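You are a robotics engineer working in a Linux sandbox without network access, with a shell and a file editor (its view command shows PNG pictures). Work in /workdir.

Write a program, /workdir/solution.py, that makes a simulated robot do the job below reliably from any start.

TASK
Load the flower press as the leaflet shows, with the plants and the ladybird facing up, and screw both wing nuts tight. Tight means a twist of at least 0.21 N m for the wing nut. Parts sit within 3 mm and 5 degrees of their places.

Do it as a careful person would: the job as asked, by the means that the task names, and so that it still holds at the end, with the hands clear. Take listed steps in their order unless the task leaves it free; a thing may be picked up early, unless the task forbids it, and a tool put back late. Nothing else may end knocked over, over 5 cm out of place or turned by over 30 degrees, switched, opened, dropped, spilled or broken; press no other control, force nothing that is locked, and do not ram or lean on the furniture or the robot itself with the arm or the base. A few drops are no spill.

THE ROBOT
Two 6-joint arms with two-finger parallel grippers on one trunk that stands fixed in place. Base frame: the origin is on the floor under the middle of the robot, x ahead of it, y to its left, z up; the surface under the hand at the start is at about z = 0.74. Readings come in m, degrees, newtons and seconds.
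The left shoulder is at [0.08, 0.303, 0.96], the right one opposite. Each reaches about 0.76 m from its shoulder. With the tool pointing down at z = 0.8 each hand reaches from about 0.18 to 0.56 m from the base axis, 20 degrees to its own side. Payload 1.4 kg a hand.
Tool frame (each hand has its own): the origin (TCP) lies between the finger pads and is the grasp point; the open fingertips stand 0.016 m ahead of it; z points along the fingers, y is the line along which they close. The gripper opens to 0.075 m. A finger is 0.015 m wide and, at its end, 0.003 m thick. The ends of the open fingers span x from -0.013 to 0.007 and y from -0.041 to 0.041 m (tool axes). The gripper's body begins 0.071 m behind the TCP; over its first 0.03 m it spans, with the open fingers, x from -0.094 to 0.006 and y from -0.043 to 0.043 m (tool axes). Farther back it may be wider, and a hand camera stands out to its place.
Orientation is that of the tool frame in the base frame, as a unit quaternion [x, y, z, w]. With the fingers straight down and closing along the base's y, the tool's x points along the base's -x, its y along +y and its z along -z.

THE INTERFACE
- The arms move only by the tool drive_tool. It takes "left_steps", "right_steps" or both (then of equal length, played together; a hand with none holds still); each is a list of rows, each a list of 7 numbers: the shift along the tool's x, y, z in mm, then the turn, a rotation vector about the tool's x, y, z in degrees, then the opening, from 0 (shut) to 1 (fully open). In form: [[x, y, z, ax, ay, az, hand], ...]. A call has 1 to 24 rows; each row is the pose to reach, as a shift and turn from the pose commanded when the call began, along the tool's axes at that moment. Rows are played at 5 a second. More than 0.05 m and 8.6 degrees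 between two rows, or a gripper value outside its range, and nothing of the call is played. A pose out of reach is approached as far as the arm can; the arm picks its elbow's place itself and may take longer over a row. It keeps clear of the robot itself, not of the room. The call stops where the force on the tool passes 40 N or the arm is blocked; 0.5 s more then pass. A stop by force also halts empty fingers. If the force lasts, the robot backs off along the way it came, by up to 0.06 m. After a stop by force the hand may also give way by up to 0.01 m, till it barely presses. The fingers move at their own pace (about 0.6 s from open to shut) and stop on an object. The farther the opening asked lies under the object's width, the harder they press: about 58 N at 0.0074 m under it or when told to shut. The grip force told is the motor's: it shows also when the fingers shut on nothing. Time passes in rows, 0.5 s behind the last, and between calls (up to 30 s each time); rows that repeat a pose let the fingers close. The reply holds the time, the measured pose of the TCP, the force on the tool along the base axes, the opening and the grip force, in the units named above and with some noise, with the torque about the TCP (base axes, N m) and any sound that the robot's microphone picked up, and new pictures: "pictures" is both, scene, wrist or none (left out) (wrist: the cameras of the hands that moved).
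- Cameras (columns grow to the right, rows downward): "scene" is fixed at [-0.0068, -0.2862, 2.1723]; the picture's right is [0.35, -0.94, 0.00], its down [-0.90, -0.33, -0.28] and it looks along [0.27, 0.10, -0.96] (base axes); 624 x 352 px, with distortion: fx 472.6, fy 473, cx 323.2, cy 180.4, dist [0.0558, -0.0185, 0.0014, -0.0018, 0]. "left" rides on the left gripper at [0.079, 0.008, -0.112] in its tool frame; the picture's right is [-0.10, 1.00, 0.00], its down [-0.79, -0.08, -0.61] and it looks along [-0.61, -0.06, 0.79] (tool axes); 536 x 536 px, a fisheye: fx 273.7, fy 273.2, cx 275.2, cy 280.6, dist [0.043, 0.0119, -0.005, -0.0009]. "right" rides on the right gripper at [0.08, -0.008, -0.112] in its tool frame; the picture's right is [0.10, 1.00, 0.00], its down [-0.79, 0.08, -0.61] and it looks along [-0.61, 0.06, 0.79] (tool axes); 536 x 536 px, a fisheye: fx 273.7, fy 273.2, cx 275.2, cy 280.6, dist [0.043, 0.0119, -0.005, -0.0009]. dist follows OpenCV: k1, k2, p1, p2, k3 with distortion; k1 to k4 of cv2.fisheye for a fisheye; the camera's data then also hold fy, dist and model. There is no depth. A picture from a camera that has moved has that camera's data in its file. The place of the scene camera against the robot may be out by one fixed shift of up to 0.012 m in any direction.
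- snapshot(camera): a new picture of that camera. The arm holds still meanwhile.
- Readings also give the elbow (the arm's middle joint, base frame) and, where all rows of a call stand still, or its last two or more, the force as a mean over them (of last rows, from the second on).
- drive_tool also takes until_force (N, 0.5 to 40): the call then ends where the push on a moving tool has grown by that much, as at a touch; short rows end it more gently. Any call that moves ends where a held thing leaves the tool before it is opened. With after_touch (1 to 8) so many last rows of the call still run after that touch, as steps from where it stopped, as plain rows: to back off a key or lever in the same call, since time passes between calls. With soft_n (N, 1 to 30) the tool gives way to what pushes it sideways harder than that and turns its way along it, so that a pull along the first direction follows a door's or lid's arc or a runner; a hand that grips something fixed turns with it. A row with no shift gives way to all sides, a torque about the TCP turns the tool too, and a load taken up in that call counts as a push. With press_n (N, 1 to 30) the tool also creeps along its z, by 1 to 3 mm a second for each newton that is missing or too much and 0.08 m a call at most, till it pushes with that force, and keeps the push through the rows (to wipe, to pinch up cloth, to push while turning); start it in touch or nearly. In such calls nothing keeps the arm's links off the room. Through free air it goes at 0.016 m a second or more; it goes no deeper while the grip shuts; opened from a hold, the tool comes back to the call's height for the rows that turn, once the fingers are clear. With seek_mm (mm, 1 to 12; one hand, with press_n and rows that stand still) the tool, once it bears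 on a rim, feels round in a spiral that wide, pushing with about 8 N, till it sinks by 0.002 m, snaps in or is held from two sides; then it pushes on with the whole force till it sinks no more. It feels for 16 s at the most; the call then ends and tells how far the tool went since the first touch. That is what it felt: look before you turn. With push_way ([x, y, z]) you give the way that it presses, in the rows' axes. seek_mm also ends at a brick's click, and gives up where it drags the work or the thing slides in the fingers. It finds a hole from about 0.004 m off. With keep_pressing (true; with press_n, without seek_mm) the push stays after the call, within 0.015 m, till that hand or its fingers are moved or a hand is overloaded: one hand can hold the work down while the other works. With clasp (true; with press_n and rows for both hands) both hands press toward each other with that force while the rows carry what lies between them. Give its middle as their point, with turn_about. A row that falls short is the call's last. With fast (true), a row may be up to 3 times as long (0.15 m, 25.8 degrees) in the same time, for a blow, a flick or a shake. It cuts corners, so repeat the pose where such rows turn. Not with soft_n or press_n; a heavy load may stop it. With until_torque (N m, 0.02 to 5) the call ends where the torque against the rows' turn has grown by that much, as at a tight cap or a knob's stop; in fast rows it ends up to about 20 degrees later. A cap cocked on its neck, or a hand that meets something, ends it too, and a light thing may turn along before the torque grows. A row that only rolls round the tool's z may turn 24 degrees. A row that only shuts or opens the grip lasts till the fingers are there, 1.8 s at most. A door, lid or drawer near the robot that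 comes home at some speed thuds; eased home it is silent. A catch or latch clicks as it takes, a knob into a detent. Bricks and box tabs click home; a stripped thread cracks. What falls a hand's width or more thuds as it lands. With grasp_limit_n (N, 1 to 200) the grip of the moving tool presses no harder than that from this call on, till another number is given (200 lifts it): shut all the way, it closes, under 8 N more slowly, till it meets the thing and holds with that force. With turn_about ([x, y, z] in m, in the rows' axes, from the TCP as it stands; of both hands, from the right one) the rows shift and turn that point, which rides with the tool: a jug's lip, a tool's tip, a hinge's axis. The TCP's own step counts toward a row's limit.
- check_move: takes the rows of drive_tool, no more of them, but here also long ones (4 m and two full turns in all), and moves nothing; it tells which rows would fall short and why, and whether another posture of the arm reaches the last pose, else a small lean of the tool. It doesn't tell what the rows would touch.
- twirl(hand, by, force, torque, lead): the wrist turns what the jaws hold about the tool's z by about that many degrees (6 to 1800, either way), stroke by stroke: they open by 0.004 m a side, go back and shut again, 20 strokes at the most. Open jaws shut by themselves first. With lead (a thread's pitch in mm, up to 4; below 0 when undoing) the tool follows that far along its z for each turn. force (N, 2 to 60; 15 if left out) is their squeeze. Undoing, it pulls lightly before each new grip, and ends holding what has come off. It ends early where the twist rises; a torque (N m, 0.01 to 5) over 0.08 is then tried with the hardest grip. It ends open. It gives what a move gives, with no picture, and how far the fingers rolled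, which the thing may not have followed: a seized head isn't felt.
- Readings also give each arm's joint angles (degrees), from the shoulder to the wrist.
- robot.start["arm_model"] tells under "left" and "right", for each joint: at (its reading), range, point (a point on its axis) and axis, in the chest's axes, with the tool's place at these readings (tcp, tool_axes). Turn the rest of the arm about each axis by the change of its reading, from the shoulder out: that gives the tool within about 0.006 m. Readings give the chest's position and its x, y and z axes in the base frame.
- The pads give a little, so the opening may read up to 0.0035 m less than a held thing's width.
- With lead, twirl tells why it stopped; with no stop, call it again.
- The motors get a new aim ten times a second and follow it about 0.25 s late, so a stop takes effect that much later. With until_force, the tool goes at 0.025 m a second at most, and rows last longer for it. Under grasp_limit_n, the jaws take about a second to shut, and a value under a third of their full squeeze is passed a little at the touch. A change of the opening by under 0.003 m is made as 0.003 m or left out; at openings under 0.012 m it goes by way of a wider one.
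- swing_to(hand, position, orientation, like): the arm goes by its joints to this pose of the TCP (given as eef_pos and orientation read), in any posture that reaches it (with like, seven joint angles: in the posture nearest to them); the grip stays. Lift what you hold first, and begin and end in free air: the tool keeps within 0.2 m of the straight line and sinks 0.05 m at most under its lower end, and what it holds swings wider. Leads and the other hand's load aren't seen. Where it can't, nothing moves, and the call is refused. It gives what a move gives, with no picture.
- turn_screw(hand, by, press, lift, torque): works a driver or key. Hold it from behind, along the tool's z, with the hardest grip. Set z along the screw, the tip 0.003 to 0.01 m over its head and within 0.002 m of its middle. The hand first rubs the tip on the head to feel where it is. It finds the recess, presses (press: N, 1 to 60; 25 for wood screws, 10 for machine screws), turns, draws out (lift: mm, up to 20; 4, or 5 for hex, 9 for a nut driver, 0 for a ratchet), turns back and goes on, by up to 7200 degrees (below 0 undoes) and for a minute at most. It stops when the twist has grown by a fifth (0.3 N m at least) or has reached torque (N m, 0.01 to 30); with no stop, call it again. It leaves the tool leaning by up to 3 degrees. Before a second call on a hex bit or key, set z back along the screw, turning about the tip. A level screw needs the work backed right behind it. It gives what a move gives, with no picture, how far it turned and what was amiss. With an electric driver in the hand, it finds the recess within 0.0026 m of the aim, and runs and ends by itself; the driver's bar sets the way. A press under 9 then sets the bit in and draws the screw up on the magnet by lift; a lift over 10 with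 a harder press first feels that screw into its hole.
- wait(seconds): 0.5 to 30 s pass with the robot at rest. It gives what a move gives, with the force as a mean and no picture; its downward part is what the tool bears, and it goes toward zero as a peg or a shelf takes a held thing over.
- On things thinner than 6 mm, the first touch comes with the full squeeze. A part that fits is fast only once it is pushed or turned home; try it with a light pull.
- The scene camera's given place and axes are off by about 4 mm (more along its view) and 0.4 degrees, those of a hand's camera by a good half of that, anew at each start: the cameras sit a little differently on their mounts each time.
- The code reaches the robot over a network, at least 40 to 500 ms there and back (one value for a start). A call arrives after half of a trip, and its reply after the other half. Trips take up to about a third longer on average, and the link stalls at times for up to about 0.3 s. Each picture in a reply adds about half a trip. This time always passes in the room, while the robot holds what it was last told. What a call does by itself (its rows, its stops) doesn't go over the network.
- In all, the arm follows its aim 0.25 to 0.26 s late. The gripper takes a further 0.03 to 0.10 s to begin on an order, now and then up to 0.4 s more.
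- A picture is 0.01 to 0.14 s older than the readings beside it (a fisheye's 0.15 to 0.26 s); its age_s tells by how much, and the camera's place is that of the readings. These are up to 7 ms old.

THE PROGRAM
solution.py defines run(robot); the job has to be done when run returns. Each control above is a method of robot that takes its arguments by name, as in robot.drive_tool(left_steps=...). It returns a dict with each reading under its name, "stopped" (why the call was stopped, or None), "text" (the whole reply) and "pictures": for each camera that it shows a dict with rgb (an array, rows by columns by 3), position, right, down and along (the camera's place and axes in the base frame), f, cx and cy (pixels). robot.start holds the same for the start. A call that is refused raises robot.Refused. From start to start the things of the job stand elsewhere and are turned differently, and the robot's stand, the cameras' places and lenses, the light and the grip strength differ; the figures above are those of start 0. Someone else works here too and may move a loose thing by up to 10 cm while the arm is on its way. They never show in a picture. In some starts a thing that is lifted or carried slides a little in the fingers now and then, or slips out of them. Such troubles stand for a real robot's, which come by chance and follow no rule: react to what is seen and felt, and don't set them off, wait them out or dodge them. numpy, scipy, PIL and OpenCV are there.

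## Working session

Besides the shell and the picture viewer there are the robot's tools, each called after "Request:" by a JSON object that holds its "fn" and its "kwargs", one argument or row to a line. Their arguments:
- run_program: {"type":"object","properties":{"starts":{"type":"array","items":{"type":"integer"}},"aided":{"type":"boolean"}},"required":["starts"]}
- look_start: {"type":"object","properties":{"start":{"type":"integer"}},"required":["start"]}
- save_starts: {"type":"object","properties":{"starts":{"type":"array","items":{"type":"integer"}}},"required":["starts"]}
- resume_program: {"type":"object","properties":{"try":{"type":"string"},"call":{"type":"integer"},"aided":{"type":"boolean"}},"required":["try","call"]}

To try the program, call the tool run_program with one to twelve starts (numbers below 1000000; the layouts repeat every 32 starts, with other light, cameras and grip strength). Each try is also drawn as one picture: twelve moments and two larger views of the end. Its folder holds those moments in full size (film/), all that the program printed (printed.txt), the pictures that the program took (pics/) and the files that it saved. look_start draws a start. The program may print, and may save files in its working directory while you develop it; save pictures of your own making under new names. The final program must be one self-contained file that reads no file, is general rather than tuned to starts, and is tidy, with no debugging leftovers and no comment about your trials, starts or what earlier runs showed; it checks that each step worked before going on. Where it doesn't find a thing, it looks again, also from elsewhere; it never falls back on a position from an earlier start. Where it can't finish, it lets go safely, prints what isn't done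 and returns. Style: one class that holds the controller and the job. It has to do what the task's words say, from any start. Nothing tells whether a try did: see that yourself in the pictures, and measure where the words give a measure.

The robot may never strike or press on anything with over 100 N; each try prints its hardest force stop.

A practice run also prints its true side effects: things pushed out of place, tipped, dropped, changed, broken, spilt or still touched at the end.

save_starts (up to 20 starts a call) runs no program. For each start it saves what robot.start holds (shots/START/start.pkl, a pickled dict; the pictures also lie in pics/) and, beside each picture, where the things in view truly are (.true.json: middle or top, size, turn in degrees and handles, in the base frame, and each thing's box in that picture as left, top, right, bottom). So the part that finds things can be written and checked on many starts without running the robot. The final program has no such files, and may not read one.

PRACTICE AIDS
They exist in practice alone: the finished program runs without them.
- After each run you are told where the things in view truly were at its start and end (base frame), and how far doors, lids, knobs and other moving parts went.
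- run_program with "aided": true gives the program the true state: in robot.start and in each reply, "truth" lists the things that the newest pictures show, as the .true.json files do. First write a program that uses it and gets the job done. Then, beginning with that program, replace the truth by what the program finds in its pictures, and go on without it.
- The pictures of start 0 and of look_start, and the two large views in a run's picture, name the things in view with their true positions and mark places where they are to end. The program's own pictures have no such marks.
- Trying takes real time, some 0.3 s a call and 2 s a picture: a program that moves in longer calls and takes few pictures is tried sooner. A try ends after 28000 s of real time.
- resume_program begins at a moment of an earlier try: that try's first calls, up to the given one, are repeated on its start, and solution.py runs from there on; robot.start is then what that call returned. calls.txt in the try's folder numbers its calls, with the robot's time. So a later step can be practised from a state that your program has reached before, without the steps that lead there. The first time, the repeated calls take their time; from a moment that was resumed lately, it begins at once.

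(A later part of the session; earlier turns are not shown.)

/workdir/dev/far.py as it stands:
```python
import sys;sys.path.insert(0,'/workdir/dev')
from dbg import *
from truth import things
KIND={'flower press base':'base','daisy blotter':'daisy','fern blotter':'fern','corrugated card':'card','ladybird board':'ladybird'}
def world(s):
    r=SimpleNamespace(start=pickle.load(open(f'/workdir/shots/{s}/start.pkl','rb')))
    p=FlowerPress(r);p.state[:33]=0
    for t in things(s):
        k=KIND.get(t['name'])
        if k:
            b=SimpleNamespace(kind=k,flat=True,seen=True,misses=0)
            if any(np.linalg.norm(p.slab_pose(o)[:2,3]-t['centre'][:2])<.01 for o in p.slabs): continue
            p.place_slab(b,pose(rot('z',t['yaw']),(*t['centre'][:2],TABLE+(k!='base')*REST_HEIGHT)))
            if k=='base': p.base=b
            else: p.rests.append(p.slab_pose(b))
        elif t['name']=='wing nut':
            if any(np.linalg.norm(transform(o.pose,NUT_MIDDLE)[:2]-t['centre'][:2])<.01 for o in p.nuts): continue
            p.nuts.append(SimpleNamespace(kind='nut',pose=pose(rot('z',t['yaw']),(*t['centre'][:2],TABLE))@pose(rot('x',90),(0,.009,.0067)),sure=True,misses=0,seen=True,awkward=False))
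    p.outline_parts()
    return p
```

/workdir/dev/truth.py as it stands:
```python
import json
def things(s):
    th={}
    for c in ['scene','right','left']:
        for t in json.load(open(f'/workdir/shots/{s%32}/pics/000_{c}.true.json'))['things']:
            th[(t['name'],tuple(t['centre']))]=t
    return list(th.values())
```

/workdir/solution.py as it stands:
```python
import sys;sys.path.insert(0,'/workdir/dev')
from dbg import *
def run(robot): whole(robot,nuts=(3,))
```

```bash
cd /workdir && cat src/g_screw.py
```

```text
    # ------------------------------------------------------------ bringing the press within reach

    def on_bolt(self, side, height, press=None):
        """The pose of a nut with its foot so high over a bolt's top and its wings where a stroke begins."""
        point = transform(self.slab_pose(self.base) if press is None else press, [side * HOLE_X, 0, BOLT_TOP + height])
        return pose(rot("z", bearing(point) + 5), point)

    def screw_grip(self, T, turn=0):
        """The grip on a nut at T, turned by so much, that keeps the fingertips well off the board under it."""
        return shift(z=0.0035) @ self.nut_grip(T @ pose(rot("z", turn)), 0, SCREW_LEAN)

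    def stroke_margin(self, side, press=None):
        """The least joint margin of a half turn round a bolt."""
        return min(self.margin(self.screw_grip(self.on_bolt(side, 0, press), -angle)) for angle in range(0, 181, 45))

    def press_grip(self, goal):
        """A pose in the press's frame that pinches its long sides both where it stands and at a goal, or None."""
        here, boxes, others = self.slab_pose(self.base), self.obstacles(), self.obstacles(self.base)
        for _, grip in self.sheet_grips(-0.004, (0,)):
            if (all(self.margin(shift(z=z) @ T @ grip) > 3 for T in (here, goal) for z in (0, 0.022))
                    and self.clearance(here @ grip, SHEET_OPENING, boxes) > 0
                    and self.clearance(goal @ grip, SHEET_OPENING, others) > 0):
                return grip
        return None

    def move_press(self, goal, grip):
        """Pinches the press by its long sides and sets it down at a goal."""
        planned = self.slab_pose(self.base)
        self.travel(self.raised(planned @ grip, 0.055), grip=SHEET_OPENING / FULL_OPENING)
        self.look()
        here = self.slab_pose(self.base)
        if self.base.seen and np.linalg.norm(here[:3, 3] - planned[:3, 3]) < 0.01:
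            self.reach(self.raised(here @ grip, 0.04), 0.002, 0.004, 2, step=0.008)
            self.reach(here @ grip, 0.002, 0.002, 2, 3, step=0.005)
            if abs(self.set_grip(0, SHEET_SQUEEZE, 7) - WIDTH) < 0.004:
                lift = shift(z=0.022)
                self.move(lift @ here @ grip, lift @ goal @ grip, step=0.006, learn=False)
                self.lower_onto(shift(z=-0.001) @ goal @ grip, 0.004)
                self.place_slab(self.base, goal, 0.004, 3.0)
            self.let_go(SHEET_OPENING, 0.055)
        self.find_press()

    def shift_press(self, suits):
        """Moves the press to the nearest free place that suits; tells whether there is one."""
        here, steps = self.slab_pose(self.base), np.arange(-0.2, 0.201, 0.01)
        moves = sorted(itertools.product(steps, steps, range(-90, 91, 15)),
                       key=lambda move: np.hypot(move[0], move[1]) + 0.001 * abs(move[2]))
        for x, y, turn in moves:
            goal = shift(x, y) @ here @ pose(rot("z", turn))
            radii = reach_of(transform(goal, HOLES).T)
            if 0.24 < radii.min() and radii.max() < 0.495 and self.has_room(self.base, goal, 0.008) and suits(goal):
                grip = self.press_grip(goal)
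                if grip is not None:
                    self.move_press(goal, grip)
                    return True
        return False

    def bring_within_reach(self, side):
        """Moves the press, no more than need be, if the hand can't turn a nut on this bolt where it stands."""
        for _ in range(4):
            if self.stroke_margin(side) > 9 or not self.shift_press(lambda goal: self.stroke_margin(side, goal) > 14):
                break
        if self.stroke_margin(side) < 3:
            raise RuntimeError("a bolt is out of the hand's reach")

    def make_room(self, point):
        """Moves the press away from a point if it stands too close to it."""
        def is_clear(T):
            return box_distance((T, LENGTH / 2, WIDTH / 2, TABLE + BOLT_TOP), point[None])[0] > 0.04

        if not is_clear(self.slab_pose(self.base)):
            self.shift_press(is_clear)

    def put_press_back(self, home):
        for _ in range(3):
            error = untwist(inverse(home) @ self.slab_pose(self.base))
            if np.linalg.norm(error[3:]) < 0.035 and abs(np.degrees(error[2])) < 20:
                return
            goals = [home @ twist(share * error) for share in (0.15, 0.3, 0.45, 0.0)]
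            goals = [goal for goal in goals if self.has_room(self.base, goal, 0.003) and self.press_grip(goal) is not None]
            if not goals:
                return
            self.move_press(goals[0], self.press_grip(goals[0]))

    # ------------------------------------------------------------ screwing

    def bear_down(self, T, start, end, **options):
        """Changes the force with which the hand presses down at T."""
        return self.follow([self.joints_for(T)] * 3, rest=1, press=np.linspace(start, end, 4)[1:], **options)

    def turn_range(self, nut, tool, most):
        """How far the hand at a tool pose can turn a nut clockwise."""
        in_nut = inverse(nut.pose) @ tool
        angle = 0
        while angle < most and self.margin(nut.pose @ pose(rot("z", -angle - 5)) @ in_nut) > 3:
            angle += 5
        return min(angle, most)

    def read_twist(self, nut):
        """The torque against a clockwise turn about a nut's axis."""
        lever = self.tool()[:3, 3] - nut.pose[:3, 3]
        return self.reply["right_ft_torque"][2] + np.cross(lever, self.reply["right_contact_force"])[2]

    def turn_nut(self, nut, by, force, **options):
        """Turns the gripped nut clockwise about its axis while pressing it down; tells whether it ran freely."""
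        start = self.tool()
        in_nut = inverse(nut.pose) @ start
        by = self.turn_range(nut, start, by)
        angles = np.linspace(0, by, int(np.ceil(by / 7.9)) + 1)[1:]
        free = self.bear_down(start, LIGHT_PRESS, force) and by > 0 and self.follow(
            [self.joints_for(nut.pose @ pose(rot("z", -angle)) @ in_nut) for angle in angles],
            rest=0, press=force, **options)
        if free:
            nut.idle_twists.append(self.read_twist(nut))
        nut.pose = nut.pose @ pose(rot("z", wrap(heading(self.tool()) - heading(start) + 90) - 90))
        self.bear_down(nut.pose @ in_nut, force * free, 0)
        return free

    def press_in_camera(self, nut):
        """The press as a new picture alone shows it, whether it stands or hangs from the held nut; or None."""
        self.play([self.command] * 2, picture=True)
        self.take_view()
        standing, bolt = self.expect(self.base)[0], shift(nut.side * HOLE_X, 0, BOLT_TOP - 0.002)
        hanging = shift(*nut.in_camera[:3, 3] - (standing @ bolt)[:3, 3]) @ standing
        for turn in (0, *range(-12, -181, -12)):
            fits = [self.fit_stack(T @ bolt @ pose(rot("z", turn)) @ inverse(bolt), pose_doubt(3, 0.004), (8, 5, 3))
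                    for T in (standing, hanging)]
            fits = [fit for fit in fits if fit is not None and fit.valid]
            if fits:
                return max(fits, key=lambda fit: fit.score).pose
        return None

    def gap_to_bolt(self, nut):
        """How far a new picture shows the held nut from its seat on the bolt, across the line of sight; 0 if unsure."""
        press = self.press_in_camera(nut)
        if press is None or not self.holds_nut():
            return 0.0
        seat = transform(press, [nut.side * HOLE_X, 0, BOLT_TOP - 0.0025])
        return np.linalg.norm(np.cross(seat, nut.in_camera[:3, 3])) / np.linalg.norm(seat)

    def gauge_nut(self, nut):
        """Rests the held nut on the board, where a picture tells just how far it is from the camera."""
        inward = -0.036 * nut.side * self.slab_pose(self.base)[:3, 0]
        rest = shift(*inward) @ self.on_bolt(nut.side, self.stack_height() - BOLT_TOP) @ inverse(self.mount() @ nut.in_camera)
        above = shift(z=0.017) @ rest
        if min(self.margin(rest), self.margin(above)) < 1:
            return
        self.move(above, rest, step=0.004, rest=0)
        self.bear_down(rest, 0, LIGHT_PRESS)
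        press = self.press_in_camera(nut)
        if press is not None and nut.seen:
            gap = transform(inverse(press) @ nut.in_camera, NUT_POINTS)[:, 2].min() - self.stack_height() + GAUGE_SINK
            sight = nut.in_camera[:3, 3]
            nut.in_camera = nut.gripped = shift(*-np.clip(gap, -0.005, 0.005) * sight / (sight @ press[:3, 2])) @ nut.in_camera
        self.move(above, step=0.004, rest=0)

    def has_caught(self, nut):
        """Pulls lightly: a nut that has caught its thread takes the press along, and is set down again."""
        start, height = self.tool(), 0.007
        for rise, least, most in ((0.008, 0.0001, 0.0025), (0.015, 0.0, 0.006)):
            while self.tool()[2, 3] < start[2, 3] + rise and height < rise + 0.008:
                height = max(height + 0.003, rise + 0.002)
                self.move(self.raised(start, height), step=0.003, learn=False)
            if least <= self.gap_to_bolt(nut) < most:
                self.move(start, step=0.003, learn=False)
                return True
        return False

    def holds_upright(self, nut):
        return self.holds_nut() and abs(swing_of(self.mount() @ nut.in_camera) - SCREW_LEAN) < 15

    def seat_nut(self, nut, nudge):
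        """Lines the held nut up over its bolt and sets it lightly on the tip; tells whether it got there."""
        def target(height):
            return shift(*nudge) @ self.on_bolt(nut.side, height) @ inverse(self.mount() @ nut.in_camera)

        def misfit(tool):
            held = self.mount() @ nut.in_camera
            error = untwist(inverse(target(0.003) @ held) @ tool @ held)
            return np.r_[np.degrees(error[:3]) / [2.5, 2.5, 6], error[3:] / [0.0006, 0.0006, 0.002]]

        if not self.holds_upright(nut) or min(self.margin(target(z)) for z in (0, 0.008)) < 1:
            return False
        self.move(target(0.008), target(0.003), step=0.004)
        self.look()
        if not (nut.seen and self.base.seen):
            return False
        self.settle(misfit, 6)
        self.move(target(-0.001), step=0.001, rest=0, learn=False)
        self.bear_down(target(-0.001), 0, LIGHT_PRESS)
        return True

    def start_nut(self, nut, side):
        """Sets the held nut on a bolt and turns it until its thread has caught; tells whether it has."""
        nut.side, nut.idle_twists = side, []
        for attempt in range(10):
            over = self.on_bolt(side, 0) @ inverse(self.mount() @ nut.in_camera)
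            if not self.holds_upright(nut) or self.margin(over) < 1 or (attempt > 1 and not nut.seen):
                return False
            self.travel(self.raised(over, 0.02))
            self.look(search=True)
            if not self.base.seen:
                self.find_press()
                continue
            if self.holds_upright(nut) and attempt % 3 < 2:
                self.gauge_nut(nut)
            if self.seat_nut(nut, spiral(attempt)):
                held = self.camera() @ nut.in_camera
                nut.pose = pose(rot("z", heading(held)), held[:3, 3])
                self.turn_nut(nut, 180, LIGHT_PRESS + 1)
                caught = self.has_caught(nut)
                self.place_slab(self.base, self.slab_pose(self.base), 0.004, 3.0)
                if caught:
                    return True
        return False

    def turn_back(self, nut, by=180):
        """Opens the hand, turns it back round the nut on its bolt if it has gone far enough, and looks."""
        self.set_grip(STROKE_OPENING, rows=1)
        back = by * np.floor((wrap(heading(self.on_bolt(nut.side, 0)) - heading(nut.pose) - 90) + 110) / 180)
        turns = np.linspace(0, back, int(back / 12) + 1)[1:] if back > 0 else [0]
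        waypoints = [self.joints_for(shift(*-self.stroke_miss * turn / 180) @ self.screw_grip(nut.pose, turn)) for turn in turns]
        if min(map(joint_margin, waypoints)) < 0:
            nut.seen = None
            return
        self.place_slab(self.base, self.slab_pose(self.base), 0.002, 2.0 + 4 * (self.adrift or not self.base.seen))
        self.follow(waypoints, rest=5, learn=False, fast=True, picture=True)
        self.study(False)
        if nut.seen and back > 0:
            self.stroke_miss += 0.5 * np.clip(self.tool()[:3, 3] - self.stroke_grip(nut)[:3, 3], -0.004, 0.004)

    def stroke_grip(self, nut):
        """Of the two ways to grip a nut on its bolt, the one that leaves the most room to turn it."""
        ahead = wrap(heading(nut.pose) - heading(self.on_bolt(nut.side, 0)) + 70, 180) - 70
        nut.pose = pose(rot("z", heading(self.on_bolt(nut.side, 0)) + ahead), nut.pose[:3, 3])
        return self.screw_grip(nut.pose)

    def return_to_nut(self, nut):
        """Backs off, finds the press, and comes down round the nut again; tells whether it is still on its bolt."""
        self.let_go(STROKE_OPENING)
        self.find_press()
        self.bring_within_reach(nut.side)
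        for turn in (0, -60, -120):
            above = self.raised(self.screw_grip(self.on_bolt(nut.side, 0), turn), 0.027)
            self.travel(above, grip=STROKE_OPENING / FULL_OPENING)
            self.look()
            if nut.seen:
                self.travel(self.raised(self.stroke_grip(nut), 0.03))
                self.move(self.stroke_grip(nut), step=0.005)
                self.look()
            if nut.seen:
                return True
        return False

    def tighten(self, nut):
        """Turns the gripped nut step by step while pressing it down hard; tells whether it met any resistance.

        The twist is read only roughly, so a nut counts as tight once it has borne it over several steps,
        the last two among them.
        """
        start = self.tool()
        in_nut, idle = inverse(nut.pose) @ start, max(np.median(nut.idle_twists or [0]), WRIST_FRICTION)
        force, twists = TIGHT_PRESS + 6, [0.0]
        self.bear_down(start, 0, force)
        for angle in np.arange(3, self.turn_range(nut, start, 50), 3):
            force = np.clip(force + 0.5 * (TIGHT_PRESS - self.reply["right_contact_force"][2]), TIGHT_PRESS, 46)
            if not self.follow([self.joints_for(nut.pose @ pose(rot("z", -angle)) @ in_nut)], rest=2, press=force):
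                force = 0
                break
            nut.twist = self.read_twist(nut) - idle
            twists.append(nut.twist)
            nut.hard_steps += int(nut.twist > TIGHT) + 2 * (nut.twist > TIGHT + 0.15)
            if min(twists[-2:]) <= TIGHT:
                nut.hard_steps = min(nut.hard_steps, HARD_STEPS - 1)
            if nut.hard_steps >= HARD_STEPS or (angle > 20 and max(twists[-3:]) < 0.1):
                break
        nut.pose = nut.pose @ pose(rot("z", heading(self.tool()) - heading(start)))
        self.bear_down(nut.pose @ in_nut, force, 0)
        return max(twists) > 0.1

    def run_down(self, nut):
        """Screws a nut that has caught down its bolt, half a turn at a time, and tight; tells whether it is."""
        self.held, self.fitted[nut.side] = None, nut
        nut.height, nut.twist, nut.hard_steps, seated = -0.002, 0.0, 0, False
        for _ in range(36):
            before = heading(self.slab_pose(self.base))
            self.turn_back(nut)
            dragged = self.base.seen and wrap(before - heading(self.slab_pose(self.base))) > 10
            if not (nut.seen and self.base.misses < 2 and self.stroke_margin(nut.side) > 1) and not self.return_to_nut(nut):
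                del self.fitted[nut.side]
                return False
            nut.height = np.clip(nut.pose[2, 3] - TABLE - BOLT_TOP, -0.008, 0)
            grip = self.stroke_grip(nut)
            miss = untwist(inverse(grip) @ self.tool())
            if np.linalg.norm(miss[3:]) > 0.002 or abs(np.degrees(miss[2])) > 4:
                self.reach(grip, tries=2, step=0.008)
            if abs(self.set_grip(0, STROKE_SQUEEZE, 4) - WING_SPAN) > 0.004:
                continue
            if not (seated or dragged):
                end = heading(self.on_bolt(nut.side, 0)) - 180
                seated = not self.turn_nut(nut, wrap(heading(nut.pose) - end - 110) + 110, RUN_PRESS, until_torque=0.12)
                continue
            seated = self.tighten(nut)
            if nut.hard_steps >= HARD_STEPS:
                self.let_go(STROKE_OPENING)
                self.place_slab(self.base, self.slab_pose(self.base), 0.005, 5.0)
                return True
            self.turn_back(nut, 0)
        raise RuntimeError("a wing nut doesn't get tight")

    def fasten(self, side):
        for _ in range(6):
            self.find_press()
            self.bring_within_reach(side)
            nut = self.take_nut()
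            if self.start_nut(nut, side):
                if self.run_down(nut):
                    return
            else:
                self.put_away()
        raise RuntimeError("a wing nut doesn't go onto its bolt")

    # ------------------------------------------------------------ the job

    def put_away(self):
        """Lays whatever the hand holds in a free place."""
        if self.held is not None and self.reply["right_width"] > 0.005:
            boxes, in_tool = self.obstacles(), self.mount() @ self.held.in_camera
            if self.held.kind == "nut":
                place = self.standing_place(in_tool, 180, boxes, self.free_spots(self.held, boxes), self.joints)
            else:
                place = self.laying_place(in_tool, self.sheet_places(self.held), boxes)
            if place is not None:
                return self.put_nut_down(place) if self.held.kind == "nut" else self.lay_sheet(place)
        self.let_go(min(self.reply["right_width"] + 0.014, FULL_OPENING))

    def check_press(self):
        """Looks whether the loaded press stands with both nuts down on the ladybird board."""
        unseen = set(self.fitted)
        for turn in (0, 50, -50, 90):
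            if unseen:
                self.find_press(turn)
                unseen -= {side for side, nut in self.fitted.items()
                           if nut.seen and nut.pose[2, 3] < TABLE + self.stack_height() + 0.004}
        if unseen:
            raise RuntimeError("a wing nut isn't seen down on the board")

    def do_job(self):
        self.park_left_hand()
        self.survey()
        self.choose_way_round()
        for kind in LEAFLET:
            self.load_sheet(kind)
        self.read_facing()
        home = self.slab_pose(self.base)
        for side in sorted((-1, 1), key=lambda side: -self.stroke_margin(side)):
            self.fasten(side)
        self.find_press()
        self.put_press_back(home)
        self.check_press()

    def run(self):
        try:
            self.do_job()
            print("The press is loaded; its wing nuts bore %s N m."
                  % " and ".join("%.2f" % nut.twist for nut in self.fitted.values()))
        except (RuntimeError, self.robot.Refused) as trouble:
            tight = sum(nut.hard_steps >= HARD_STEPS for nut in self.fitted.values())
            print("Not done: %s. %d of 5 sheets are loaded and %d of 2 wing nuts are tight."
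                  % (trouble, len(self.stack), tight))
            self.put_away()
        self.travel(pose(DOWN, (0.32, -0.35, TABLE + 0.2)))


def run(robot):
    FlowerPress(robot).run()
```

```bash
cd /workdir && grep -n "def world" -A22 dev/far.py; time timeout 560 python dev/far2.py | cut -c1-200; cat dev/build.py
```

```text
5:def world(s):
6-    r=SimpleNamespace(start=pickle.load(open(f'/workdir/shots/{s}/start.pkl','rb')))
7-    p=FlowerPress(r);p.state[:33]=0
8-    for t in things(s):
9-        k=KIND.get(t['name'])
10-        if k:
11-            b=SimpleNamespace(kind=k,flat=True,seen=True,misses=0)
12-            if any(np.linalg.norm(p.slab_pose(o)[:2,3]-t['centre'][:2])<.01 for o in p.slabs): continue
13-            p.place_slab(b,pose(rot('z',t['yaw']),(*t['centre'][:2],TABLE+(k!='base')*REST_HEIGHT)))
14-            if k=='base': p.base=b
15-            else: p.rests.append(p.slab_pose(b))
16-        elif t['name']=='wing nut':
17-            if any(np.linalg.norm(transform(o.pose,NUT_MIDDLE)[:2]-t['centre'][:2])<.01 for o in p.nuts): continue
18-            p.nuts.append(SimpleNamespace(kind='nut',pose=pose(rot('z',t['yaw']),(*t['centre'][:2],TABLE))@pose(rot('x',90),(0,.009,.0067)),sure=True,misses=0,seen=True,awkward=False))
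19-    p.outline_parts()
20-    return p
0 RTRR 
1 RRRR lady  s4
2 RRRT fern r0.60 NONE >55(o45) s1
3 RRTR 
4 TRRR 
5 RRRR fern  s3T | lady r0.58 NONE >55(o45) s1
6 RTRT fern  s2T
7 RRRR fern r0.55 NONE >40(o45) s1
8 RRRR fern r0.60 NONE >85(o45) s0 | lady r0.61 8 >70(o45) s2
9 RRTR dais r0.55 NONE >25(o45) r0.53 NONE carry daisy a16 to 380 -480 740 h-90 s2 | lady r0.64 NONE >60(o0) r0.58 NONE >55(o45) s1
10 TRRR fern r0.57 NONE >40(o45) s0 | lady r0.61 NONE >70(o45) s1
11 RRRR 
12 RRRR fern r0.57 NONE >25(o45) s1 | lady  s7
13 RTRT 
14 RRRR lady r0.62 NONE >100(o45) s0
15 RRTR lady  s7T
16 RTRR 
17 RRTR lady r0.63 NONE >60(o0) s4
18 RRRR fern r0.59 NONE >70(o45) s1
19 RRTR fern  s5
20 RTRR fern r0.62 NONE >85(o45) s0 | lady r0.60 8 >70(o45) s2
21 RRRR 
22 RRRR fern r0.59 NONE >55(o45) s0 | lady r0.57 NONE >40(o45) s0
23 RRRR 
24 RRRR 
25 RRRR lady r0.62 NONE >85(o45) s1
26 TRRR 
27 RRRT fern  s3T | lady r0.59 8 >55(o45) s2
28 RRRR 
29 RRRR fern r0.57 NONE >40(o45) s0 | lady r0.62 NONE >70(o45) s1
30 RRRR 
31 RRRT dais r0.61 NONE carry card a-7 to 420 -300 740 h90 r0.61 NONE >85(o45) s1 | fern r0.61 NONE >85(o45) s2T | lady r0.70 NONE drag36(o0) r0.66 NONE >60(o0) r0.60 NONE >85(o45) s1
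import glob,sys
src=''.join(open(f).read() for f in sorted(glob.glob('/workdir/src/[a-z]_*.py')))
open('/workdir/dev/press.py','w').write(src)
if 'final' in sys.argv: open('/workdir/solution.py','w').write(src)
real	0m36.387s
user	1m1.796s
sys	0m0.234s
```

```bash
cd /workdir && cp solution.py dev/wrapper.py && python dev/build.py final && python -c "import solution" && wc solution.py
```

```text
  2347  14819 122518 solution.py
```

Request:
{"fn": "run_program", "kwargs": {
  "starts": [205,206,207,208,209,211,212,213,216,217,218,219],
  "aided": false
}}

```text
start 205: the program ran to its end; ended at 1363 s after 523 calls; force stops 0; side effects: none; picture: runs/044_start205/film.png
truly, at the start (base frame, m): flower press base middle [0.417, -0.328, 0.762], turned -99.0 degrees; daisy blotter middle [0.455, -0.076, 0.753], turned -85.0 degrees; corrugated card middle [0.427, -0.532, 0.754], turned -100.0 degrees; fern blotter middle [0.516, -0.548, 0.753], turned -100.0 degrees; corrugated card middle [0.366, -0.084, 0.754], turned -85.0 degrees; ladybird board middle [0.545, -0.067, 0.756], turned -85.0 degrees; wing nut middle [0.587, -0.466, 0.747], turned -81.0 degrees; wing nut middle [0.345, -0.341, 0.747], turned -61.0 degrees; stubby screwdriver middle [0.283, 0.221, 0.792], turned 86.0 degrees; cross screw middle [0.283, 0.32, 0.752], turned 90.0 degrees; name plate middle [0.283, 0.425, 0.762], turned -90.0 degrees; cross screw middle [0.283, 0.28, 0.752], turned 110.0 degrees; fittings stand middle [0.283, 0.329, 0.758], turned -90.0 degrees; dinosaur stand middle [0.414, 0.37, 0.748], turned -90.0 degrees; dinosaur backbone middle [0.543, 0.357, 0.792], turned -90.0 degrees; orange rib middle [0.428, 0.135, 0.793], turned 0.0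 degrees
truly, at the end (base frame, m): flower press base middle [0.407, -0.337, 0.762], turned -107.0 degrees; daisy blotter middle [0.407, -0.337, 0.755], turned -107.0 degrees; corrugated card middle [0.407, -0.336, 0.759], turned -107.0 degrees; fern blotter middle [0.407, -0.336, 0.762], turned -107.0 degrees; corrugated card middle [0.408, -0.336, 0.766], turned -107.0 degrees; ladybird board middle [0.407, -0.336, 0.772], turned -107.0 degrees; wing nut middle [0.387, -0.402, 0.786], turned -54.0 degrees; wing nut middle [0.427, -0.272, 0.786], turned 149.0 degrees; stubby screwdriver middle [0.283, 0.221, 0.792], turned 86.0 degrees; cross screw middle [0.283, 0.32, 0.752], turned 90.0 degrees; name plate middle [0.283, 0.425, 0.762], turned -90.0 degrees; cross screw middle [0.283, 0.28, 0.752], turned 110.0 degrees; fittings stand middle [0.283, 0.329, 0.758], turned -90.0 degrees; dinosaur stand middle [0.414, 0.37, 0.748], turned -90.0 degrees; dinosaur backbone middle [0.543, 0.357, 0.792], turned -90.0 degrees; orange rib middle [0.428, 0.135, 0.793], turned 0.0 degrees
The press is loaded; its wing nuts bore 0.29 and 0.31 N m.

start 206: the program ran to its end; ended at 1345 s after 595 calls; force stops 0; side effects: none; picture: runs/044_start206/film.png
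truly, at the start (base frame, m): flower press base middle [0.47, -0.27, 0.762], turned -120.0 degrees; daisy blotter middle [0.524, -0.042, 0.753], turned -66.0 degrees; corrugated card middle [0.458, -0.466, 0.754], turned -110.0 degrees; fern blotter middle [0.543, -0.497, 0.753], turned -110.0 degrees; corrugated card middle [0.442, -0.079, 0.754], turned -66.0 degrees; ladybird board middle [0.606, -0.005, 0.756], turned -66.0 degrees; wing nut middle [0.398, -0.613, 0.747], turned -91.0 degrees; wing nut middle [0.356, -0.528, 0.747], turned -135.0 degrees; stubby screwdriver middle [0.333, 0.271, 0.792], turned 86.0 degrees; cross screw middle [0.333, 0.33, 0.752], turned 110.0 degrees; cross screw middle [0.333, 0.37, 0.752], turned 90.0 degrees; fittings stand middle [0.333, 0.379, 0.758], turned -90.0 degrees; name plate middle [0.333, 0.475, 0.762], turned -90.0 degrees; dinosaur stand middle [0.464, 0.42, 0.748], turned -90.0 degrees; tail spike piece middle [0.432, 0.185, 0.768], turned 0.0 degrees; orange rib middle [0.478, 0.185, 0.793], turned 0.0 degrees
truly, at the end (base frame, m): flower press base middle [0.453, -0.275, 0.762], turned -114.0 degrees; daisy blotter middle [0.452, -0.275, 0.755], turned 66.0 degrees; corrugated card middle [0.453, -0.274, 0.759], turned 67.0 degrees; fern blotter middle [0.453, -0.276, 0.762], turned 66.0 degrees; corrugated card middle [0.454, -0.275, 0.766], turned 66.0 degrees; ladybird board middle [0.453, -0.275, 0.772], turned -114.0 degrees; wing nut middle [0.481, -0.213, 0.786], turned 171.0 degrees; wing nut middle [0.425, -0.337, 0.786], turned 155.0 degrees; stubby screwdriver middle [0.333, 0.271, 0.792], turned 86.0 degrees; cross screw middle [0.333, 0.33, 0.752], turned 110.0 degrees; cross screw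 middle [0.333, 0.37, 0.752], turned 90.0 degrees; fittings stand middle [0.333, 0.379, 0.758], turned -90.0 degrees; name plate middle [0.333, 0.475, 0.762], turned -90.0 degrees; dinosaur stand middle [0.464, 0.42, 0.748], turned -90.0 degrees; tail spike piece middle [0.432, 0.185, 0.768], turned 0.0 degrees; drying rest middle [0.5, -0.482, 0.746], turned -110.0 degrees
The press is loaded; its wing nuts bore 0.26 and 0.33 N m.

start 207: the program ran to its end; ended at 1396 s after 601 calls; force stops 0; side effects: none; picture: runs/044_start207/film.png
truly, at the start (base frame, m): flower press base middle [0.502, -0.293, 0.762], turned -164.0 degrees; daisy blotter middle [0.46, -0.041, 0.753], turned -68.0 degrees; corrugated card middle [0.431, -0.494, 0.754], turned -87.0 degrees; fern blotter middle [0.521, -0.489, 0.753], turned -87.0 degrees; corrugated card middle [0.377, -0.076, 0.754], turned -68.0 degrees; ladybird board middle [0.543, -0.007, 0.756], turned -68.0 degrees; wing nut middle [0.332, -0.512, 0.747], turned 0.0 degrees; wing nut middle [0.617, -0.352, 0.747], turned 76.0 degrees; drying rest middle [0.476, -0.492, 0.746], turned -87.0 degrees; drying rest middle [0.46, -0.041, 0.746], turned -68.0 degrees; tail spike piece middle [0.382, 0.185, 0.768], turned 0.0 degrees; orange rib middle [0.428, 0.185, 0.793], turned 0.0 degrees; stubby screwdriver middle [0.283, 0.271, 0.792], turned 86.0 degrees; slotted stand middle [0.428, 0.185, 0.747], turned -90.0 degrees; short leg frame middle [0.474, 0.185, 0.786], turned 0.0 degrees; fittings stand middle [0.283, 0.379, 0.758], turned -90.0 degrees
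truly, at the end (base frame, m): flower press base middle [0.475, -0.288, 0.762], turned -160.0 degrees; daisy blotter middle [0.475, -0.288, 0.755], turned 20.0 degrees; corrugated card middle [0.475, -0.288, 0.759], turned 20.0 degrees; fern blotter middle [0.475, -0.288, 0.762], turned 21.0 degrees; corrugated card middle [0.475, -0.288, 0.766], turned 20.0 degrees; ladybird board middle [0.475, -0.288, 0.772], turned 20.0 degrees; wing nut middle [0.539, -0.265, 0.786], turned 168.0 degrees; wing nut middle [0.411, -0.311, 0.786], turned -125.0 degrees; stubby screwdriver middle [0.283, 0.271, 0.792], turned 86.0 degrees; cross screw middle [0.283, 0.37, 0.752], turned 90.0 degrees; fittings stand middle [0.283, 0.379, 0.758], turned -90.0 degrees; name plate middle [0.283, 0.475, 0.762], turned -90.0 degrees; dinosaur stand middle [0.414, 0.42, 0.748], turned -90.0 degrees; orange rib middle [0.428, 0.185, 0.793], turned 0.0 degrees; drying rest middle [0.476, -0.492, 0.746], turned -87.0 degrees; tail spike piece middle [0.382, 0.185, 0.768], turned 0.0 degrees
The press is loaded; its wing nuts bore 0.31 and 0.30 N m.

start 208: the program ran to its end; ended at 1284 s after 590 calls; force stops 0; side effects: none; picture: runs/044_start208/film.png
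truly, at the start (base frame, m): flower press base middle [0.492, -0.293, 0.762], turned 177.0 degrees; daisy blotter middle [0.375, -0.056, 0.753], turned -89.0 degrees; corrugated card middle [0.383, -0.47, 0.754], turned -90.0 degrees; fern blotter middle [0.473, -0.47, 0.753], turned -90.0 degrees; corrugated card middle [0.285, -0.057, 0.754], turned -89.0 degrees; ladybird board middle [0.465, -0.054, 0.756], turned -89.0 degrees; wing nut middle [0.524, -0.183, 0.747], turned -126.0 degrees; wing nut middle [0.318, -0.345, 0.747], turned 99.0 degrees; drying rest middle [0.375, -0.056, 0.746], turned -89.0 degrees; drying rest middle [0.428, -0.47, 0.746], turned -90.0 degrees; orange rib middle [0.378, 0.185, 0.793], turned 0.0 degrees; tail spike piece middle [0.332, 0.185, 0.768], turned 0.0 degrees; short leg frame middle [0.424, 0.185, 0.786], turned 0.0 degrees; slotted stand middle [0.378, 0.185, 0.747], turned -90.0 degrees; stubby screwdriver middle [0.233, 0.271, 0.792], turned 86.0 degrees; fittings stand middle [0.233, 0.379, 0.758], turned -90.0 degrees
truly, at the end (base frame, m): flower press base middle [0.5, -0.308, 0.762], turned 178.0 degrees; daisy blotter middle [0.499, -0.308, 0.755], turned 178.0 degrees; corrugated card middle [0.499, -0.307, 0.759], turned -2.0 degrees; fern blotter middle [0.499, -0.307, 0.762], turned 178.0 degrees; corrugated card middle [0.499, -0.307, 0.766], turned 178.0 degrees; ladybird board middle [0.499, -0.307, 0.772], turned 178.0 degrees; wing nut middle [0.432, -0.305, 0.786], turned -89.0 degrees; wing nut middle [0.568, -0.31, 0.786], turned -20.0 degrees; stubby screwdriver middle [0.233, 0.271, 0.792], turned 86.0 degrees; fittings stand middle [0.233, 0.379, 0.758], turned -90.0 degrees; dinosaur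 stand middle [0.364, 0.42, 0.748], turned -90.0 degrees; name plate middle [0.233, 0.475, 0.762], turned -90.0 degrees; drying rest middle [0.428, -0.47, 0.746], turned -90.0 degrees; orange rib middle [0.378, 0.185, 0.793], turned 0.0 degrees; dinosaur backbone middle [0.493, 0.406, 0.792], turned -90.0 degrees; tail spike piece middle [0.332, 0.185, 0.768], turned 0.0 degrees
The press is loaded; its wing nuts bore 0.32 and 0.37 N m.

start 209: the program ran to its end; ended at 1469 s after 568 calls; force stops 0; side effects: none; picture: runs/044_start209/film.png
truly, at the start (base frame, m): flower press base middle [0.461, -0.184, 0.762], turned 12.0 degrees; daisy blotter middle [0.546, -0.026, 0.753], turned -93.0 degrees; corrugated card middle [0.395, -0.402, 0.754], turned -91.0 degrees; fern blotter middle [0.485, -0.403, 0.753], turned -91.0 degrees; corrugated card middle [0.456, -0.022, 0.754], turned -93.0 degrees; ladybird board middle [0.635, -0.031, 0.756], turned -93.0 degrees; wing nut middle [0.308, -0.214, 0.747], turned -176.0 degrees; wing nut middle [0.47, -0.263, 0.747], turned 130.0 degrees; stubby screwdriver middle [0.283, 0.271, 0.792], turned 86.0 degrees; cross screw middle [0.283, 0.37, 0.752], turned 90.0 degrees; cross screw middle [0.283, 0.33, 0.752], turned 110.0 degrees; fittings stand middle [0.283, 0.379, 0.758], turned -90.0 degrees; name plate middle [0.283, 0.475, 0.762], turned -90.0 degrees; dinosaur stand middle [0.414, 0.42, 0.748], turned -90.0 degrees; orange rib middle [0.428, 0.185, 0.793], turned 0.0 degrees; tail spike piece middle [0.382, 0.185, 0.768], turned 0.0 degrees
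truly, at the end (base frame, m): flower press base middle [0.427, -0.186, 0.762], turned 12.0 degrees; daisy blotter middle [0.427, -0.186, 0.755], turned -168.0 degrees; corrugated card middle [0.427, -0.186, 0.759], turned 12.0 degrees; fern blotter middle [0.427, -0.186, 0.762], turned -168.0 degrees; corrugated card middle [0.428, -0.186, 0.766], turned -168.0 degrees; ladybird board middle [0.427, -0.185, 0.772], turned -167.0 degrees; wing nut middle [0.361, -0.2, 0.786], turned 176.0 degrees; wing nut middle [0.494, -0.171, 0.786], turned 152.0 degrees; stubby screwdriver middle [0.283, 0.271, 0.792], turned 86.0 degrees; cross screw middle [0.283, 0.37, 0.752], turned 90.0 degrees; cross screw middle [0.283, 0.33, 0.752], turned 110.0 degrees; fittings stand middle [0.283, 0.379, 0.758], turned -90.0 degrees; name plate middle [0.283, 0.475, 0.762], turned -90.0 degrees; drying rest middle [0.441, -0.403, 0.746], turned -91.0 degrees; dinosaur stand middle [0.414, 0.42, 0.748], turned -90.0 degrees; orange rib middle [0.428, 0.185, 0.793], turned 0.0 degrees
The press is loaded; its wing nuts bore 0.32 and 0.34 N m.

start 211: the program ran to its end; ended at 1262 s after 512 calls; force stops 0; side effects: none; picture: runs/044_start211/film.png
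truly, at the start (base frame, m): flower press base middle [0.506, -0.229, 0.762], turned -128.0 degrees; daisy blotter middle [0.465, -0.04, 0.753], turned -93.0 degrees; corrugated card middle [0.449, -0.518, 0.754], turned -84.0 degrees; fern blotter middle [0.539, -0.509, 0.753], turned -84.0 degrees; corrugated card middle [0.375, -0.035, 0.754], turned -93.0 degrees; ladybird board middle [0.555, -0.046, 0.756], turned -93.0 degrees; wing nut middle [0.385, -0.223, 0.747], turned -17.0 degrees; wing nut middle [0.679, -0.311, 0.747], turned 112.0 degrees; stubby screwdriver middle [0.333, 0.271, 0.792], turned 86.0 degrees; cross screw middle [0.333, 0.33, 0.752], turned 110.0 degrees; cross screw middle [0.333, 0.37, 0.752], turned 90.0 degrees; fittings stand middle [0.333, 0.379, 0.758], turned -90.0 degrees; name plate middle [0.333, 0.475, 0.762], turned -90.0 degrees; dinosaur stand middle [0.464, 0.42, 0.748], turned -90.0 degrees; tail spike piece middle [0.432, 0.185, 0.768], turned 0.0 degrees; orange rib middle [0.478, 0.185, 0.793], turned 0.0 degrees
truly, at the end (base frame, m): flower press base middle [0.492, -0.24, 0.762], turned -133.0 degrees; daisy blotter middle [0.491, -0.24, 0.755], turned -133.0 degrees; corrugated card middle [0.491, -0.24, 0.759], turned 47.0 degrees; fern blotter middle [0.491, -0.24, 0.762], turned 47.0 degrees; corrugated card middle [0.491, -0.24, 0.766], turned -133.0 degrees; ladybird board middle [0.492, -0.241, 0.772], turned -133.0 degrees; wing nut middle [0.538, -0.19, 0.786], turned 58.0 degrees; wing nut middle [0.446, -0.289, 0.786], turned -21.0 degrees; stubby screwdriver middle [0.333, 0.271, 0.792], turned 86.0 degrees; cross screw middle [0.333, 0.33, 0.752], turned 110.0 degrees; cross screw middle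 [0.333, 0.37, 0.752], turned 90.0 degrees; fittings stand middle [0.333, 0.379, 0.758], turned -90.0 degrees; name plate middle [0.333, 0.475, 0.762], turned -90.0 degrees; dinosaur stand middle [0.464, 0.42, 0.748], turned -90.0 degrees; tail spike piece middle [0.432, 0.185, 0.768], turned 0.0 degrees; orange rib middle [0.478, 0.185, 0.793], turned 0.0 degrees
The press is loaded; its wing nuts bore 0.36 and 0.37 N m.

start 212: the program ran to its end; ended at 1226 s after 510 calls; force stops 0; side effects: none; picture: runs/044_start212/film.png
truly, at the start (base frame, m): flower press base middle [0.503, -0.276, 0.762], turned -45.0 degrees; daisy blotter middle [0.527, -0.075, 0.753], turned -94.0 degrees; corrugated card middle [0.561, -0.475, 0.754], turned -93.0 degrees; fern blotter middle [0.651, -0.479, 0.753], turned -93.0 degrees; corrugated card middle [0.437, -0.068, 0.754], turned -94.0 degrees; ladybird board middle [0.616, -0.082, 0.756], turned -94.0 degrees; wing nut middle [0.636, -0.202, 0.747], turned -52.0 degrees; wing nut middle [0.487, -0.439, 0.747], turned -6.0 degrees; stubby screwdriver middle [0.383, 0.271, 0.792], turned 86.0 degrees; cross screw middle [0.383, 0.37, 0.752], turned 90.0 degrees; cross screw middle [0.383, 0.33, 0.752], turned 110.0 degrees; fittings stand middle [0.383, 0.379, 0.758], turned -90.0 degrees; name plate middle [0.383, 0.475, 0.762], turned -90.0 degrees; dinosaur stand middle [0.514, 0.42, 0.748], turned -90.0 degrees; radio middle [-0.05, -0.748, 0.896], turned 180.0 degrees; tail spike piece middle [0.482, 0.185, 0.768], turned 0.0 degrees
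truly, at the end (base frame, m): flower press base middle [0.484, -0.289, 0.762], turned -51.0 degrees; daisy blotter middle [0.485, -0.288, 0.755], turned 129.0 degrees; corrugated card middle [0.484, -0.289, 0.759], turned 129.0 degrees; fern blotter middle [0.484, -0.29, 0.762], turned 128.0 degrees; corrugated card middle [0.484, -0.289, 0.766], turned 128.0 degrees; ladybird board middle [0.484, -0.289, 0.772], turned 128.0 degrees; wing nut middle [0.442, -0.236, 0.786], turned 130.0 degrees; wing nut middle [0.527, -0.342, 0.786], turned -27.0 degrees; stubby screwdriver middle [0.383, 0.271, 0.792], turned 86.0 degrees; cross screw middle [0.383, 0.37, 0.752], turned 90.0 degrees; cross screw middle [0.383, 0.33, 0.752], turned 110.0 degrees; fittings stand middle [0.383, 0.379, 0.758], turned -90.0 degrees; name plate middle [0.383, 0.475, 0.762], turned -90.0 degrees; dinosaur stand middle [0.514, 0.42, 0.748], turned -90.0 degrees; tail spike piece middle [0.482, 0.185, 0.768], turned 0.0 degrees; orange rib middle [0.528, 0.185, 0.793], turned 0.0 degrees
The press is loaded; its wing nuts bore 0.37 and 0.28 N m.

start 213: the program ran to its end; ended at 1281 s after 558 calls; force stops 0; side effects: none; picture: runs/044_start213/film.png
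truly, at the start (base frame, m): flower press base middle [0.495, -0.266, 0.762], turned -172.0 degrees; daisy blotter middle [0.465, -0.059, 0.753], turned -90.0 degrees; corrugated card middle [0.46, -0.492, 0.754], turned -109.0 degrees; fern blotter middle [0.545, -0.522, 0.753], turned -109.0 degrees; corrugated card middle [0.375, -0.059, 0.754], turned -90.0 degrees; ladybird board middle [0.555, -0.059, 0.756], turned -90.0 degrees; wing nut middle [0.324, -0.472, 0.747], turned 40.0 degrees; wing nut middle [0.349, -0.387, 0.747], turned 25.0 degrees; stubby screwdriver middle [0.283, 0.271, 0.792], turned 86.0 degrees; cross screw middle [0.283, 0.37, 0.752], turned 90.0 degrees; cross screw middle [0.283, 0.33, 0.752], turned 110.0 degrees; fittings stand middle [0.283, 0.379, 0.758], turned -90.0 degrees; name plate middle [0.283, 0.475, 0.762], turned -90.0 degrees; dinosaur stand middle [0.414, 0.42, 0.748], turned -90.0 degrees; orange rib middle [0.428, 0.185, 0.793], turned 0.0 degrees; tail spike piece middle [0.382, 0.185, 0.768], turned 0.0 degrees
truly, at the end (base frame, m): flower press base middle [0.466, -0.28, 0.762], turned 172.0 degrees; daisy blotter middle [0.465, -0.28, 0.755], turned 172.0 degrees; corrugated card middle [0.465, -0.279, 0.759], turned -8.0 degrees; fern blotter middle [0.465, -0.28, 0.762], turned 172.0 degrees; corrugated card middle [0.465, -0.28, 0.766], turned 172.0 degrees; ladybird board middle [0.465, -0.28, 0.772], turned 172.0 degrees; wing nut middle [0.398, -0.27, 0.786], turned 153.0 degrees; wing nut middle [0.533, -0.289, 0.786], turned 127.0 degrees; stubby screwdriver middle [0.283, 0.271, 0.792], turned 86.0 degrees; cross screw middle [0.283, 0.37, 0.752], turned 90.0 degrees; cross screw middle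 [0.283, 0.33, 0.752], turned 110.0 degrees; fittings stand middle [0.283, 0.379, 0.758], turned -90.0 degrees; name plate middle [0.283, 0.475, 0.762], turned -90.0 degrees; dinosaur stand middle [0.414, 0.42, 0.748], turned -90.0 degrees; orange rib middle [0.428, 0.185, 0.793], turned 0.0 degrees; tail spike piece middle [0.382, 0.185, 0.768], turned 0.0 degrees
The press is loaded; its wing nuts bore 0.29 and 0.24 N m.

start 216: the program ran to its end; ended at 2499 s after 1015 calls; force stops 2, the hardest at 64 N; side effects: dino holder tipped; dino screw tipped; dino screw tipped; dino holder was pushed out of place; dino driver was pushed out of place; dino comb was pushed out of place; picture: runs/044_start216/film.png
truly, at the start (base frame, m): flower press base middle [0.447, -0.251, 0.762], turned -140.0 degrees; daisy blotter middle [0.399, -0.025, 0.753], turned -84.0 degrees; corrugated card middle [0.345, -0.482, 0.754], turned -58.0 degrees; fern blotter middle [0.421, -0.433, 0.753], turned -58.0 degrees; corrugated card middle [0.31, -0.035, 0.754], turned -84.0 degrees; ladybird board middle [0.489, -0.014, 0.756], turned -84.0 degrees; wing nut middle [0.287, -0.299, 0.747], turned -144.0 degrees; wing nut middle [0.244, -0.46, 0.747], turned 138.0 degrees; drying rest middle [0.383, -0.457, 0.746], turned -58.0 degrees; drying rest middle [0.399, -0.025, 0.746], turned -84.0 degrees; orange rib middle [0.378, 0.185, 0.793], turned 0.0 degrees; tail spike piece middle [0.332, 0.185, 0.768], turned 0.0 degrees; short leg frame middle [0.424, 0.185, 0.786], turned 0.0 degrees; slotted stand middle [0.378, 0.185, 0.747], turned -90.0 degrees; stubby screwdriver middle [0.233, 0.271, 0.792], turned 86.0 degrees; flower press leaflet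 middle [0.679, -0.245, 0.873], turned -86.0 degrees
truly, at the end (base frame, m): flower press base middle [0.381, -0.34, 0.762], turned -152.0 degrees; daisy blotter middle [0.381, -0.34, 0.755], turned 28.0 degrees; corrugated card middle [0.381, -0.34, 0.759], turned 28.0 degrees; fern blotter middle [0.38, -0.34, 0.762], turned 28.0 degrees; corrugated card middle [0.379, -0.339, 0.766], turned -152.0 degrees; ladybird board middle [0.379, -0.339, 0.772], turned 28.0 degrees; wing nut middle [0.441, -0.308, 0.786], turned -13.0 degrees; wing nut middle [0.222, -0.133, 0.745], turned -85.0 degrees; fittings stand middle [0.298, 0.394, 0.766], turned -81.0 degrees; drying rest middle [0.38, -0.459, 0.746], turned -58.0 degrees; stubby screwdriver middle [0.35, 0.295, 0.761], turned -176.0 degrees; dinosaur stand middle [0.364, 0.42, 0.748], turned -90.0 degrees; name plate middle [0.274, 0.489, 0.742], turned -71.0 degrees; dinosaur backbone middle [0.496, 0.404, 0.792], turned -87.0 degrees; backbone rest middle [0.495, 0.419, 0.77], turned -87.0 degrees; dinosaur head middle [0.231, 0.621, 0.751], turned -78.0 degrees
Not done: a wing nut can't be found. 5 of 5 sheets are loaded and 1 of 2 wing nuts are tight.

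start 217: the program ran to its end; ended at 1644 s after 715 calls; force stops 0; side effects: none; picture: runs/044_start217/film.png
truly, at the start (base frame, m): flower press base middle [0.457, -0.222, 0.762], turned 7.0 degrees; daisy blotter middle [0.534, -0.043, 0.753], turned -82.0 degrees; corrugated card middle [0.366, -0.372, 0.754], turned -120.0 degrees; fern blotter middle [0.444, -0.416, 0.753], turned -120.0 degrees; corrugated card middle [0.445, -0.055, 0.754], turned -82.0 degrees; ladybird board middle [0.623, -0.031, 0.756], turned -82.0 degrees; wing nut middle [0.289, -0.517, 0.747], turned 135.0 degrees; wing nut middle [0.317, -0.609, 0.747], turned -6.0 degrees; stubby screwdriver middle [0.233, 0.271, 0.792], turned 86.0 degrees; cross screw middle [0.233, 0.33, 0.752], turned 110.0 degrees; cross screw middle [0.233, 0.37, 0.752], turned 90.0 degrees; fittings stand middle [0.233, 0.379, 0.758], turned -90.0 degrees; dinosaur stand middle [0.364, 0.42, 0.748], turned -90.0 degrees; orange rib middle [0.378, 0.185, 0.793], turned 0.0 degrees; name plate middle [0.233, 0.475, 0.762], turned -90.0 degrees; dinosaur backbone middle [0.493, 0.406, 0.792], turned -90.0 degrees
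truly, at the end (base frame, m): flower press base middle [0.456, -0.215, 0.762], turned 8.0 degrees; daisy blotter middle [0.455, -0.215, 0.755], turned 7.0 degrees; corrugated card middle [0.455, -0.216, 0.759], turned 8.0 degrees; fern blotter middle [0.455, -0.215, 0.762], turned 8.0 degrees; corrugated card middle [0.455, -0.215, 0.766], turned -172.0 degrees; ladybird board middle [0.455, -0.215, 0.772], turned 8.0 degrees; wing nut middle [0.388, -0.224, 0.786], turned 0.0 degrees; wing nut middle [0.523, -0.206, 0.786], turned 102.0 degrees; stubby screwdriver middle [0.233, 0.271, 0.792], turned 86.0 degrees; cross screw middle [0.233, 0.33, 0.752], turned 110.0 degrees; cross screw middle [0.233, 0.37, 0.752], turned 90.0 degrees; fittings stand middle [0.233, 0.379, 0.758], turned -90.0 degrees; drying rest middle [0.408, -0.395, 0.746], turned -120.0 degrees; dinosaur stand middle [0.364, 0.42, 0.748], turned -90.0 degrees; orange rib middle [0.378, 0.185, 0.793], turned 0.0 degrees; name plate middle [0.233, 0.475, 0.762], turned -90.0 degrees
The press is loaded; its wing nuts bore 0.39 and 0.39 N m.

start 218: the program ran to its end; ended at 1280 s after 568 calls; force stops 0; side effects: none; picture: runs/044_start218/film.png
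truly, at the start (base frame, m): flower press base middle [0.419, -0.322, 0.762], turned -17.0 degrees; daisy blotter middle [0.446, -0.094, 0.753], turned -114.0 degrees; corrugated card middle [0.458, -0.49, 0.754], turned -112.0 degrees; fern blotter middle [0.541, -0.523, 0.753], turned -112.0 degrees; corrugated card middle [0.364, -0.058, 0.754], turned -114.0 degrees; ladybird board middle [0.529, -0.131, 0.756], turned -114.0 degrees; wing nut middle [0.625, -0.364, 0.747], turned 92.0 degrees; wing nut middle [0.414, -0.233, 0.747], turned -149.0 degrees; stubby screwdriver middle [0.283, 0.271, 0.792], turned 86.0 degrees; cross screw middle [0.283, 0.33, 0.752], turned 110.0 degrees; cross screw middle [0.283, 0.37, 0.752], turned 90.0 degrees; fittings stand middle [0.283, 0.379, 0.758], turned -90.0 degrees; name plate middle [0.283, 0.475, 0.762], turned -90.0 degrees; dinosaur stand middle [0.414, 0.42, 0.748], turned -90.0 degrees; orange rib middle [0.428, 0.185, 0.793], turned 0.0 degrees; tail spike piece middle [0.382, 0.185, 0.768], turned 0.0 degrees
truly, at the end (base frame, m): flower press base middle [0.386, -0.326, 0.762], turned -13.0 degrees; daisy blotter middle [0.386, -0.326, 0.755], turned 167.0 degrees; corrugated card middle [0.386, -0.326, 0.759], turned 167.0 degrees; fern blotter middle [0.386, -0.326, 0.762], turned 167.0 degrees; corrugated card middle [0.386, -0.326, 0.766], turned 167.0 degrees; ladybird board middle [0.386, -0.326, 0.772], turned 167.0 degrees; wing nut middle [0.32, -0.311, 0.786], turned -16.0 degrees; wing nut middle [0.453, -0.341, 0.786], turned 121.0 degrees; stubby screwdriver middle [0.283, 0.271, 0.792], turned 86.0 degrees; cross screw middle [0.283, 0.33, 0.752], turned 110.0 degrees; cross screw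 middle [0.283, 0.37, 0.752], turned 90.0 degrees; fittings stand middle [0.283, 0.379, 0.758], turned -90.0 degrees; name plate middle [0.283, 0.475, 0.762], turned -90.0 degrees; dinosaur stand middle [0.414, 0.42, 0.748], turned -90.0 degrees; orange rib middle [0.428, 0.185, 0.793], turned 0.0 degrees; tail spike piece middle [0.382, 0.185, 0.768], turned 0.0 degrees
The press is loaded; its wing nuts bore 0.23 and 0.22 N m.

start 219: the program ran to its end; ended at 1232 s after 527 calls; force stops 0; side effects: none; picture: runs/044_start219/film.png
truly, at the start (base frame, m): flower press base middle [0.582, -0.255, 0.762], turned 8.0 degrees; daisy blotter middle [0.532, -0.11, 0.753], turned -94.0 degrees; corrugated card middle [0.504, -0.488, 0.754], turned -82.0 degrees; fern blotter middle [0.593, -0.475, 0.753], turned -82.0 degrees; corrugated card middle [0.443, -0.103, 0.754], turned -94.0 degrees; ladybird board middle [0.622, -0.116, 0.756], turned -94.0 degrees; wing nut middle [0.353, -0.545, 0.747], turned 82.0 degrees; wing nut middle [0.462, -0.292, 0.747], turned -11.0 degrees; tail spike piece middle [0.432, 0.185, 0.768], turned 0.0 degrees; stubby screwdriver middle [0.333, 0.271, 0.792], turned 86.0 degrees; orange rib middle [0.478, 0.185, 0.793], turned 0.0 degrees; drying rest middle [0.532, -0.11, 0.746], turned -94.0 degrees; slotted stand middle [0.478, 0.185, 0.747], turned -90.0 degrees; drying rest middle [0.549, -0.481, 0.746], turned -82.0 degrees; short leg frame middle [0.524, 0.185, 0.786], turned 0.0 degrees; cross screw middle [0.333, 0.33, 0.752], turned 110.0 degrees
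truly, at the end (base frame, m): flower press base middle [0.563, -0.259, 0.762], turned 6.0 degrees; daisy blotter middle [0.563, -0.258, 0.755], turned -174.0 degrees; corrugated card middle [0.562, -0.259, 0.759], turned 6.0 degrees; fern blotter middle [0.562, -0.259, 0.762], turned 6.0 degrees; corrugated card middle [0.562, -0.259, 0.766], turned -174.0 degrees; ladybird board middle [0.562, -0.258, 0.772], turned -174.0 degrees; wing nut middle [0.63, -0.252, 0.786], turned 163.0 degrees; wing nut middle [0.495, -0.266, 0.786], turned 137.0 degrees; stubby screwdriver middle [0.333, 0.271, 0.792], turned 86.0 degrees; cross screw middle [0.333, 0.37, 0.752], turned 90.0 degrees; cross screw middle [0.333, 0.33, 0.752], turned 110.0 degrees; fittings stand middle [0.333, 0.379, 0.758], turned -90.0 degrees; name plate middle [0.333, 0.475, 0.762], turned -90.0 degrees; dinosaur stand middle [0.464, 0.42, 0.748], turned -90.0 degrees; tail spike piece middle [0.432, 0.185, 0.768], turned 0.0 degrees; orange rib middle [0.478, 0.185, 0.793], turned 0.0 degrees
The press is loaded; its wing nuts bore 0.32 and 0.34 N m.
```

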